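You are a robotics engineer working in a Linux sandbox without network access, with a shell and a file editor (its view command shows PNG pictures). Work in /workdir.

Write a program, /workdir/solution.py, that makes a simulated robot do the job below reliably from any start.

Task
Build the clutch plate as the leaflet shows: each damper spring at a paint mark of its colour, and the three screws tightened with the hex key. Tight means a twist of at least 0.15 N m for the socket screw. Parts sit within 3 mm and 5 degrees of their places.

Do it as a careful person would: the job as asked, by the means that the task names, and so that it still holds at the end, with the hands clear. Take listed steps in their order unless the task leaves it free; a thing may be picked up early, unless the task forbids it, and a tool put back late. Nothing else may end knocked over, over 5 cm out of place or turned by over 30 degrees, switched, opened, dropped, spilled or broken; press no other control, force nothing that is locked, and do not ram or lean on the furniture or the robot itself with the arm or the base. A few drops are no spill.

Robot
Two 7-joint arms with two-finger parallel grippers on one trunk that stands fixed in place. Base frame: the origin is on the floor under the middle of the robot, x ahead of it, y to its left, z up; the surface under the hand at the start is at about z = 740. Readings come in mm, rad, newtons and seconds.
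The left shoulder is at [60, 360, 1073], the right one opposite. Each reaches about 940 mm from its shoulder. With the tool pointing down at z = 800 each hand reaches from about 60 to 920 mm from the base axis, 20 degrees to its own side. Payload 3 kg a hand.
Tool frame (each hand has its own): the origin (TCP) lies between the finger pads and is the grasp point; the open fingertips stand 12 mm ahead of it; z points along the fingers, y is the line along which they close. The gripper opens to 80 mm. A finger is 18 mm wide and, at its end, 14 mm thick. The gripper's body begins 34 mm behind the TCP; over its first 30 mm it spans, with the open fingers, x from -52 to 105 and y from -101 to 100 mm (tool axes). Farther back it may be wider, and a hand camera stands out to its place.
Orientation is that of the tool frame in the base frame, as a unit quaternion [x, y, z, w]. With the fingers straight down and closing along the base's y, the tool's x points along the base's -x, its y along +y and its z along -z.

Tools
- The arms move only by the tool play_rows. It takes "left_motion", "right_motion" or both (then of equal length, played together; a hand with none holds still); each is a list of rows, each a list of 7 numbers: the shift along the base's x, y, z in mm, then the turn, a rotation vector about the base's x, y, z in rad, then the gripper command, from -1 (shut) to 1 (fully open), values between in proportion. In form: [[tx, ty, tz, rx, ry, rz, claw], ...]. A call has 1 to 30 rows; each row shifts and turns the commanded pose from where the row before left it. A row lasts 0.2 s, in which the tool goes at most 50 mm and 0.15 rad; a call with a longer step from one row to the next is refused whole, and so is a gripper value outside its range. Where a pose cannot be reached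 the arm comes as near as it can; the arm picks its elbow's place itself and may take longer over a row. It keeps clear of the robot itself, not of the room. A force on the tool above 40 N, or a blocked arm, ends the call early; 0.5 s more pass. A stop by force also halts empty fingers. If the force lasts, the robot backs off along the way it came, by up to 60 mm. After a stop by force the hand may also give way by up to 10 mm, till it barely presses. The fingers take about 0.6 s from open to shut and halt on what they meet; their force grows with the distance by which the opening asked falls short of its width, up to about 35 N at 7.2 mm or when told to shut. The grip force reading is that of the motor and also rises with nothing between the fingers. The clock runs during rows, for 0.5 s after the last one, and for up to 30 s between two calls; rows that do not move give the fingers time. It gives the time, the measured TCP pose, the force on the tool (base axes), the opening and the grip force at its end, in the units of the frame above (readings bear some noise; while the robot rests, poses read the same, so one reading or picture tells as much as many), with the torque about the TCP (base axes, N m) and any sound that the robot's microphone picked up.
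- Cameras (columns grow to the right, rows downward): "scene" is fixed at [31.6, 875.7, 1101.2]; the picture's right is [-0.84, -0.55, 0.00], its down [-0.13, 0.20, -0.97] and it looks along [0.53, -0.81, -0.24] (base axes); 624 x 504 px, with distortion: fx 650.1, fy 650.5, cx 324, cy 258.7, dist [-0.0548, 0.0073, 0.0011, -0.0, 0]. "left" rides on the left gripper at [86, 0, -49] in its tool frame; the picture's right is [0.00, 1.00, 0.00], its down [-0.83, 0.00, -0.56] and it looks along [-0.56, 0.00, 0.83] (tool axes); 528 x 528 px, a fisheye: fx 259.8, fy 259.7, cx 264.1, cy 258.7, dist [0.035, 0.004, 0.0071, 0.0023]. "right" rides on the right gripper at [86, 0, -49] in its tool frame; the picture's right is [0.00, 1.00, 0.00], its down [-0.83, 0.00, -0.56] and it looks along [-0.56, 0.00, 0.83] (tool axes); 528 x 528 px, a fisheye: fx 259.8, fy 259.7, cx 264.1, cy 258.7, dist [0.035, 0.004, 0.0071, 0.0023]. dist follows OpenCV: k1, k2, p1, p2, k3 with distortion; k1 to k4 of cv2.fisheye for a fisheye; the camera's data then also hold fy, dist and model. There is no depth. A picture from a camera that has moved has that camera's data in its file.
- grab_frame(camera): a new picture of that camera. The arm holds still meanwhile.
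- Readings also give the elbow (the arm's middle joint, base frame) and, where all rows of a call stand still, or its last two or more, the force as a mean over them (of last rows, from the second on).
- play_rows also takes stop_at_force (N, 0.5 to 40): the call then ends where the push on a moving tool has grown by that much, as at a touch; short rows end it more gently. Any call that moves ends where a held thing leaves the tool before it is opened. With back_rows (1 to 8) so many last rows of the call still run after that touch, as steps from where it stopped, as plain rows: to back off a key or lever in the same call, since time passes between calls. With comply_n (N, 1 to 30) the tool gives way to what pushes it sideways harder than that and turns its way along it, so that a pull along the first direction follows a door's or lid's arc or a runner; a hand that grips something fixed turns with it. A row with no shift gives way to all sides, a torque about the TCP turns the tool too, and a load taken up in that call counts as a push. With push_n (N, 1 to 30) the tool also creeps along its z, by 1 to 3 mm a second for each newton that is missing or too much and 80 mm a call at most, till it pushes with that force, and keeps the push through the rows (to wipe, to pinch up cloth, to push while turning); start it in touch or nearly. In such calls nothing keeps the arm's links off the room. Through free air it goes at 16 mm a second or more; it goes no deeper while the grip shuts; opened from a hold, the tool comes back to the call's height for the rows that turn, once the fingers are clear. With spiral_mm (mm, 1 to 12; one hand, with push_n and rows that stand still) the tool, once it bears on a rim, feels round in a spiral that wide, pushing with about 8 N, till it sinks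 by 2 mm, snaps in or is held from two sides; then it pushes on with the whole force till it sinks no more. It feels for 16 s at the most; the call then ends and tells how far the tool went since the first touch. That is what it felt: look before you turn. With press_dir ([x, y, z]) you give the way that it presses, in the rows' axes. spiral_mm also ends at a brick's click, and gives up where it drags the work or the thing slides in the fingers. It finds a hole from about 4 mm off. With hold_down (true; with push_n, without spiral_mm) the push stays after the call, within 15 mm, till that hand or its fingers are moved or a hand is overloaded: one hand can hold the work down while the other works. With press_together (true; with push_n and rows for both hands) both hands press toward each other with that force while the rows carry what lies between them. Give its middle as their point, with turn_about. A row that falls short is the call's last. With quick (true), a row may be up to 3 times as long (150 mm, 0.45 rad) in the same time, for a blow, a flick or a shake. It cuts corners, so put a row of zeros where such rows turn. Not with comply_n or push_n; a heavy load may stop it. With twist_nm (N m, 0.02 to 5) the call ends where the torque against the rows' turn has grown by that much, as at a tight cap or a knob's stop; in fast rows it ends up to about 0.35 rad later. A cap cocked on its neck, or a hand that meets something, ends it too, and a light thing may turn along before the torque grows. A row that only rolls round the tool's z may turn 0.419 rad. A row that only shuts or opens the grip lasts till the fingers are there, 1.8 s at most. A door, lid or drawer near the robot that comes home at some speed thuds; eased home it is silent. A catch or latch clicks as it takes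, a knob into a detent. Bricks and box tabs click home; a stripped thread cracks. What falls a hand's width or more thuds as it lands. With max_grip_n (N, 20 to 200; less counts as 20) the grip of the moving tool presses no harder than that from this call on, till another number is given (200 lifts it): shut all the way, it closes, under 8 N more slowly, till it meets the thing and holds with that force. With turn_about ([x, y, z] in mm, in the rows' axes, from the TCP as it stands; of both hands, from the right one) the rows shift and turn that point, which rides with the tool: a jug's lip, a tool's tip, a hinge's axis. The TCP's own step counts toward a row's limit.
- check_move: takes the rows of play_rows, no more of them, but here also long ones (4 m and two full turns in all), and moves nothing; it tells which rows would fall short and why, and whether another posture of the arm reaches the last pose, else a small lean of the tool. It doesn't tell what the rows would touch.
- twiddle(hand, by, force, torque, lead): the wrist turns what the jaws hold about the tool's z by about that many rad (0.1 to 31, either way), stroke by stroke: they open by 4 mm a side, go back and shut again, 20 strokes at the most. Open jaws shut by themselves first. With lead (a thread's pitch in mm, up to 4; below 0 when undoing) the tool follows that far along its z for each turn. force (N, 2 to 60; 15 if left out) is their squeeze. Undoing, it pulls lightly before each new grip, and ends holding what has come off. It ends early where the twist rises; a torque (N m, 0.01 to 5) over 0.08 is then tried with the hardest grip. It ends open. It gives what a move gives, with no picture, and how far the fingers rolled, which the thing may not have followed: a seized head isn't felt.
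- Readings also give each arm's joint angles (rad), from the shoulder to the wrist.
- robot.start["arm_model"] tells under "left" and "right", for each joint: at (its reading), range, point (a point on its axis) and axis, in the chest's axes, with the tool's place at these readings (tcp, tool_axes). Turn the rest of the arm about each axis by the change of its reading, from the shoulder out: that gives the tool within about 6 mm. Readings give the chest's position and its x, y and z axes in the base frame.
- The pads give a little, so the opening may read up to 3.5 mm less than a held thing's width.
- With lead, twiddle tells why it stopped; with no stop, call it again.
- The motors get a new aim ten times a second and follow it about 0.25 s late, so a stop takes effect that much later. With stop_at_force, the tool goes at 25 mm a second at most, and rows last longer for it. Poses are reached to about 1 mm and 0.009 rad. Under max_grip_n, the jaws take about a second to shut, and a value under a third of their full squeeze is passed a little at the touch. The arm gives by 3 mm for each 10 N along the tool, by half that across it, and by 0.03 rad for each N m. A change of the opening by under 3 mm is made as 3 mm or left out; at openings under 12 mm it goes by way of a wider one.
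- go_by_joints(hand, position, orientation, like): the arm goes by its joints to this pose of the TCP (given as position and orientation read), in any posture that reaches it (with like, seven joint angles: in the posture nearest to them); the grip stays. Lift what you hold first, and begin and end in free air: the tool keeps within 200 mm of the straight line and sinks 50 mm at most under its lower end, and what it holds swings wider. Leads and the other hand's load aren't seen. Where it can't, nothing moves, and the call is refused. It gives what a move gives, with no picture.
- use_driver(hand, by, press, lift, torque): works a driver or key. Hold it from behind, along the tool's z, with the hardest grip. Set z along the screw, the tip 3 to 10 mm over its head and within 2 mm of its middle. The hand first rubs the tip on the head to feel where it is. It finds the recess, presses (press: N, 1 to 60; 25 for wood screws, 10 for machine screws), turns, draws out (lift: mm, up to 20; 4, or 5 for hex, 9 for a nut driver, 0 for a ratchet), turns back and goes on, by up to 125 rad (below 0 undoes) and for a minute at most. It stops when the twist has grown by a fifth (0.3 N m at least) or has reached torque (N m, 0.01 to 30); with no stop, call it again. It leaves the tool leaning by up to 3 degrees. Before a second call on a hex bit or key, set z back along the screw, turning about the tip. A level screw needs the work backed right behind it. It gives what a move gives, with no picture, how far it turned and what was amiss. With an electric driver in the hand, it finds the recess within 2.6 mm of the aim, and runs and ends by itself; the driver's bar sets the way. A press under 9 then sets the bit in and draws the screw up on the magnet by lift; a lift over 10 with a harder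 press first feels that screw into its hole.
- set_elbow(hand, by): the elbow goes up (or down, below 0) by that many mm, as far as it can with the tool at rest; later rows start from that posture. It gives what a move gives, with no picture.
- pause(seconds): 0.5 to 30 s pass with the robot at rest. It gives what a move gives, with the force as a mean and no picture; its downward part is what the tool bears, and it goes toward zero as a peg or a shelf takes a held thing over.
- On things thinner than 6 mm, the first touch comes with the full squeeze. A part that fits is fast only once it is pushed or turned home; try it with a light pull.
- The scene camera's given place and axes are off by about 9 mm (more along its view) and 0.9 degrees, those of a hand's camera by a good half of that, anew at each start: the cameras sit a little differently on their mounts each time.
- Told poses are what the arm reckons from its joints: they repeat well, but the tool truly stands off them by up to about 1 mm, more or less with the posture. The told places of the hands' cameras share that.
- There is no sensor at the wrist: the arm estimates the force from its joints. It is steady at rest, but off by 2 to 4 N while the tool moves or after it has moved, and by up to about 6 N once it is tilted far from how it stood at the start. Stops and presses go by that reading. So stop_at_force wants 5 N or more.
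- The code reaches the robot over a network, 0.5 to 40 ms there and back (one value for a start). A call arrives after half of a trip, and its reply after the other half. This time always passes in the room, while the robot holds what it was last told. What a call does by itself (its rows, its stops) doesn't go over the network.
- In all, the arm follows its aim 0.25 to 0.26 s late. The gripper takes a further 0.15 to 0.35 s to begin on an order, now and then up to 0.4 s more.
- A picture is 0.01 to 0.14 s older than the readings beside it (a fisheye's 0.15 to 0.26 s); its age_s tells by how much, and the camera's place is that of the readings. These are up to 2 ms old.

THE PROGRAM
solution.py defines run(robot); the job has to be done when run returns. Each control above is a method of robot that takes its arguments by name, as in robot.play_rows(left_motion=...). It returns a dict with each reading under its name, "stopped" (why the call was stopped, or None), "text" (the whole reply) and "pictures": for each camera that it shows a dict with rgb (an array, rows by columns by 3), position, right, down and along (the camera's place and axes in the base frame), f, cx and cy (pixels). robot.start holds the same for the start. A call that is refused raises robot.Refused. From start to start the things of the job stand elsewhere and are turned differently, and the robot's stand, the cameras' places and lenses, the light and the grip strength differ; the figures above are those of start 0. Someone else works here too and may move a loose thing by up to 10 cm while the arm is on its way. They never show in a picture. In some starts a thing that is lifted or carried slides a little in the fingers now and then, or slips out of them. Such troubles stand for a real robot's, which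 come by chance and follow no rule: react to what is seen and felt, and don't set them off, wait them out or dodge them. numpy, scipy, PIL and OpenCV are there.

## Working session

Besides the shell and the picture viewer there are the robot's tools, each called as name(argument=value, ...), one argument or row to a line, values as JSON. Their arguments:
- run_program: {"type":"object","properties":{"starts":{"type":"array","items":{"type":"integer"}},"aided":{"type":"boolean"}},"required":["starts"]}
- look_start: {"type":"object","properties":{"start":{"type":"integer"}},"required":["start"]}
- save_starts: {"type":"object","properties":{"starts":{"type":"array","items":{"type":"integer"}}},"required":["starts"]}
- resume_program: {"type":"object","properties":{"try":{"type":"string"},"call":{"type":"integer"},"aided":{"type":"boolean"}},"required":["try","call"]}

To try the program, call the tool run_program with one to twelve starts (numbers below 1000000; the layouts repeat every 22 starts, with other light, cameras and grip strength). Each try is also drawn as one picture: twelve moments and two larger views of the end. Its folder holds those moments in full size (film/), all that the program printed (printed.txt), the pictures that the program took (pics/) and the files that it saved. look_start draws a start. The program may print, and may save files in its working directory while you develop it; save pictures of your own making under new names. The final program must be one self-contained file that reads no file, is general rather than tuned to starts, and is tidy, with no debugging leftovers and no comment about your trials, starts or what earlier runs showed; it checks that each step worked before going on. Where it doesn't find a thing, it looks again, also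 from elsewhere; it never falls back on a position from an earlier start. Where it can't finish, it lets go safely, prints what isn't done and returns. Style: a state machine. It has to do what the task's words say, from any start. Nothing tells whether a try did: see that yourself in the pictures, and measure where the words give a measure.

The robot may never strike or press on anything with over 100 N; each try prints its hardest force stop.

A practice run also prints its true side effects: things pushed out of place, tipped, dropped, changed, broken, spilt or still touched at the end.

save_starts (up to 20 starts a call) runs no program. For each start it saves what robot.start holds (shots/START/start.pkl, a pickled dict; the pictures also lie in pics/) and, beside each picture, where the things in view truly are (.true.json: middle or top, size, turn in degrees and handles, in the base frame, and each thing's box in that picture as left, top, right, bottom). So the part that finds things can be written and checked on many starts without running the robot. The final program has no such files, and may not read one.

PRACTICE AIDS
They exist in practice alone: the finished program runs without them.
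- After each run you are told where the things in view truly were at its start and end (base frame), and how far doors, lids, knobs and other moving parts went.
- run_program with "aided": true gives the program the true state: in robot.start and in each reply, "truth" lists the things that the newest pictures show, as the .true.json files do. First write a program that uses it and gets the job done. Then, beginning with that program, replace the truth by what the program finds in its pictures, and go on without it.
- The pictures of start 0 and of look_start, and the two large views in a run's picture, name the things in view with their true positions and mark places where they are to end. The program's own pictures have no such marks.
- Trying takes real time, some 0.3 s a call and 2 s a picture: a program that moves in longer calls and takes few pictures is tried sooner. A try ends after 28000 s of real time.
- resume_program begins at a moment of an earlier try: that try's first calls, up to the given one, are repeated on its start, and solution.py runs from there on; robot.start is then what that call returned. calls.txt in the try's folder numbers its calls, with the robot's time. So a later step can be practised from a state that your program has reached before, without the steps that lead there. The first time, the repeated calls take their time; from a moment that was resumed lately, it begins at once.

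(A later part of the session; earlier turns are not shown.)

View /workdir/v/a.png

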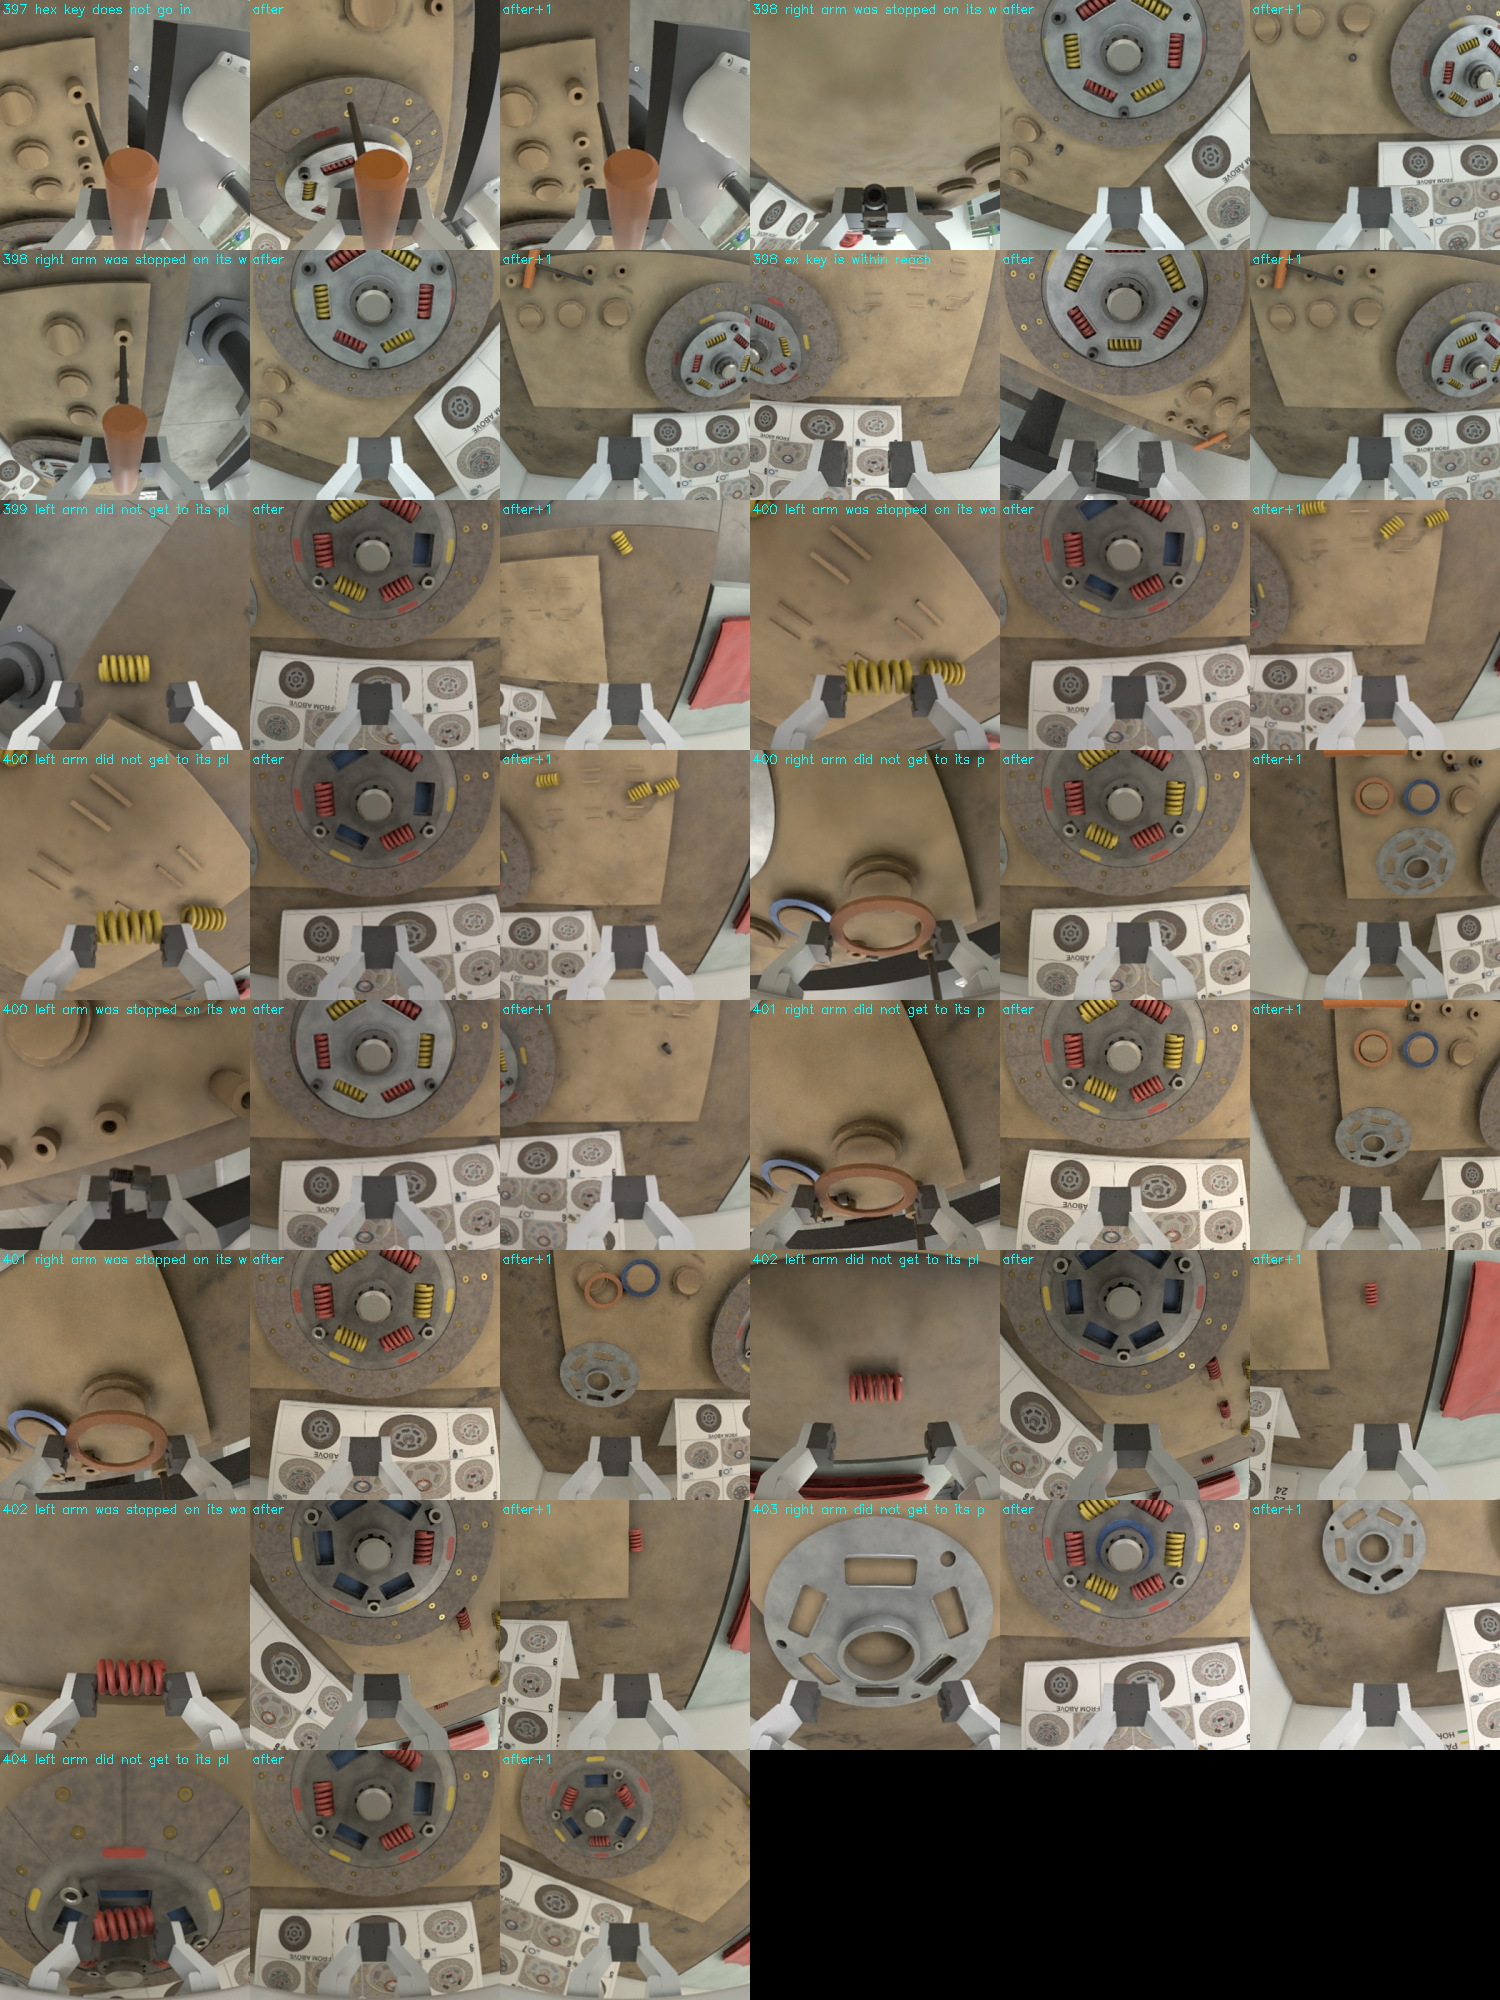

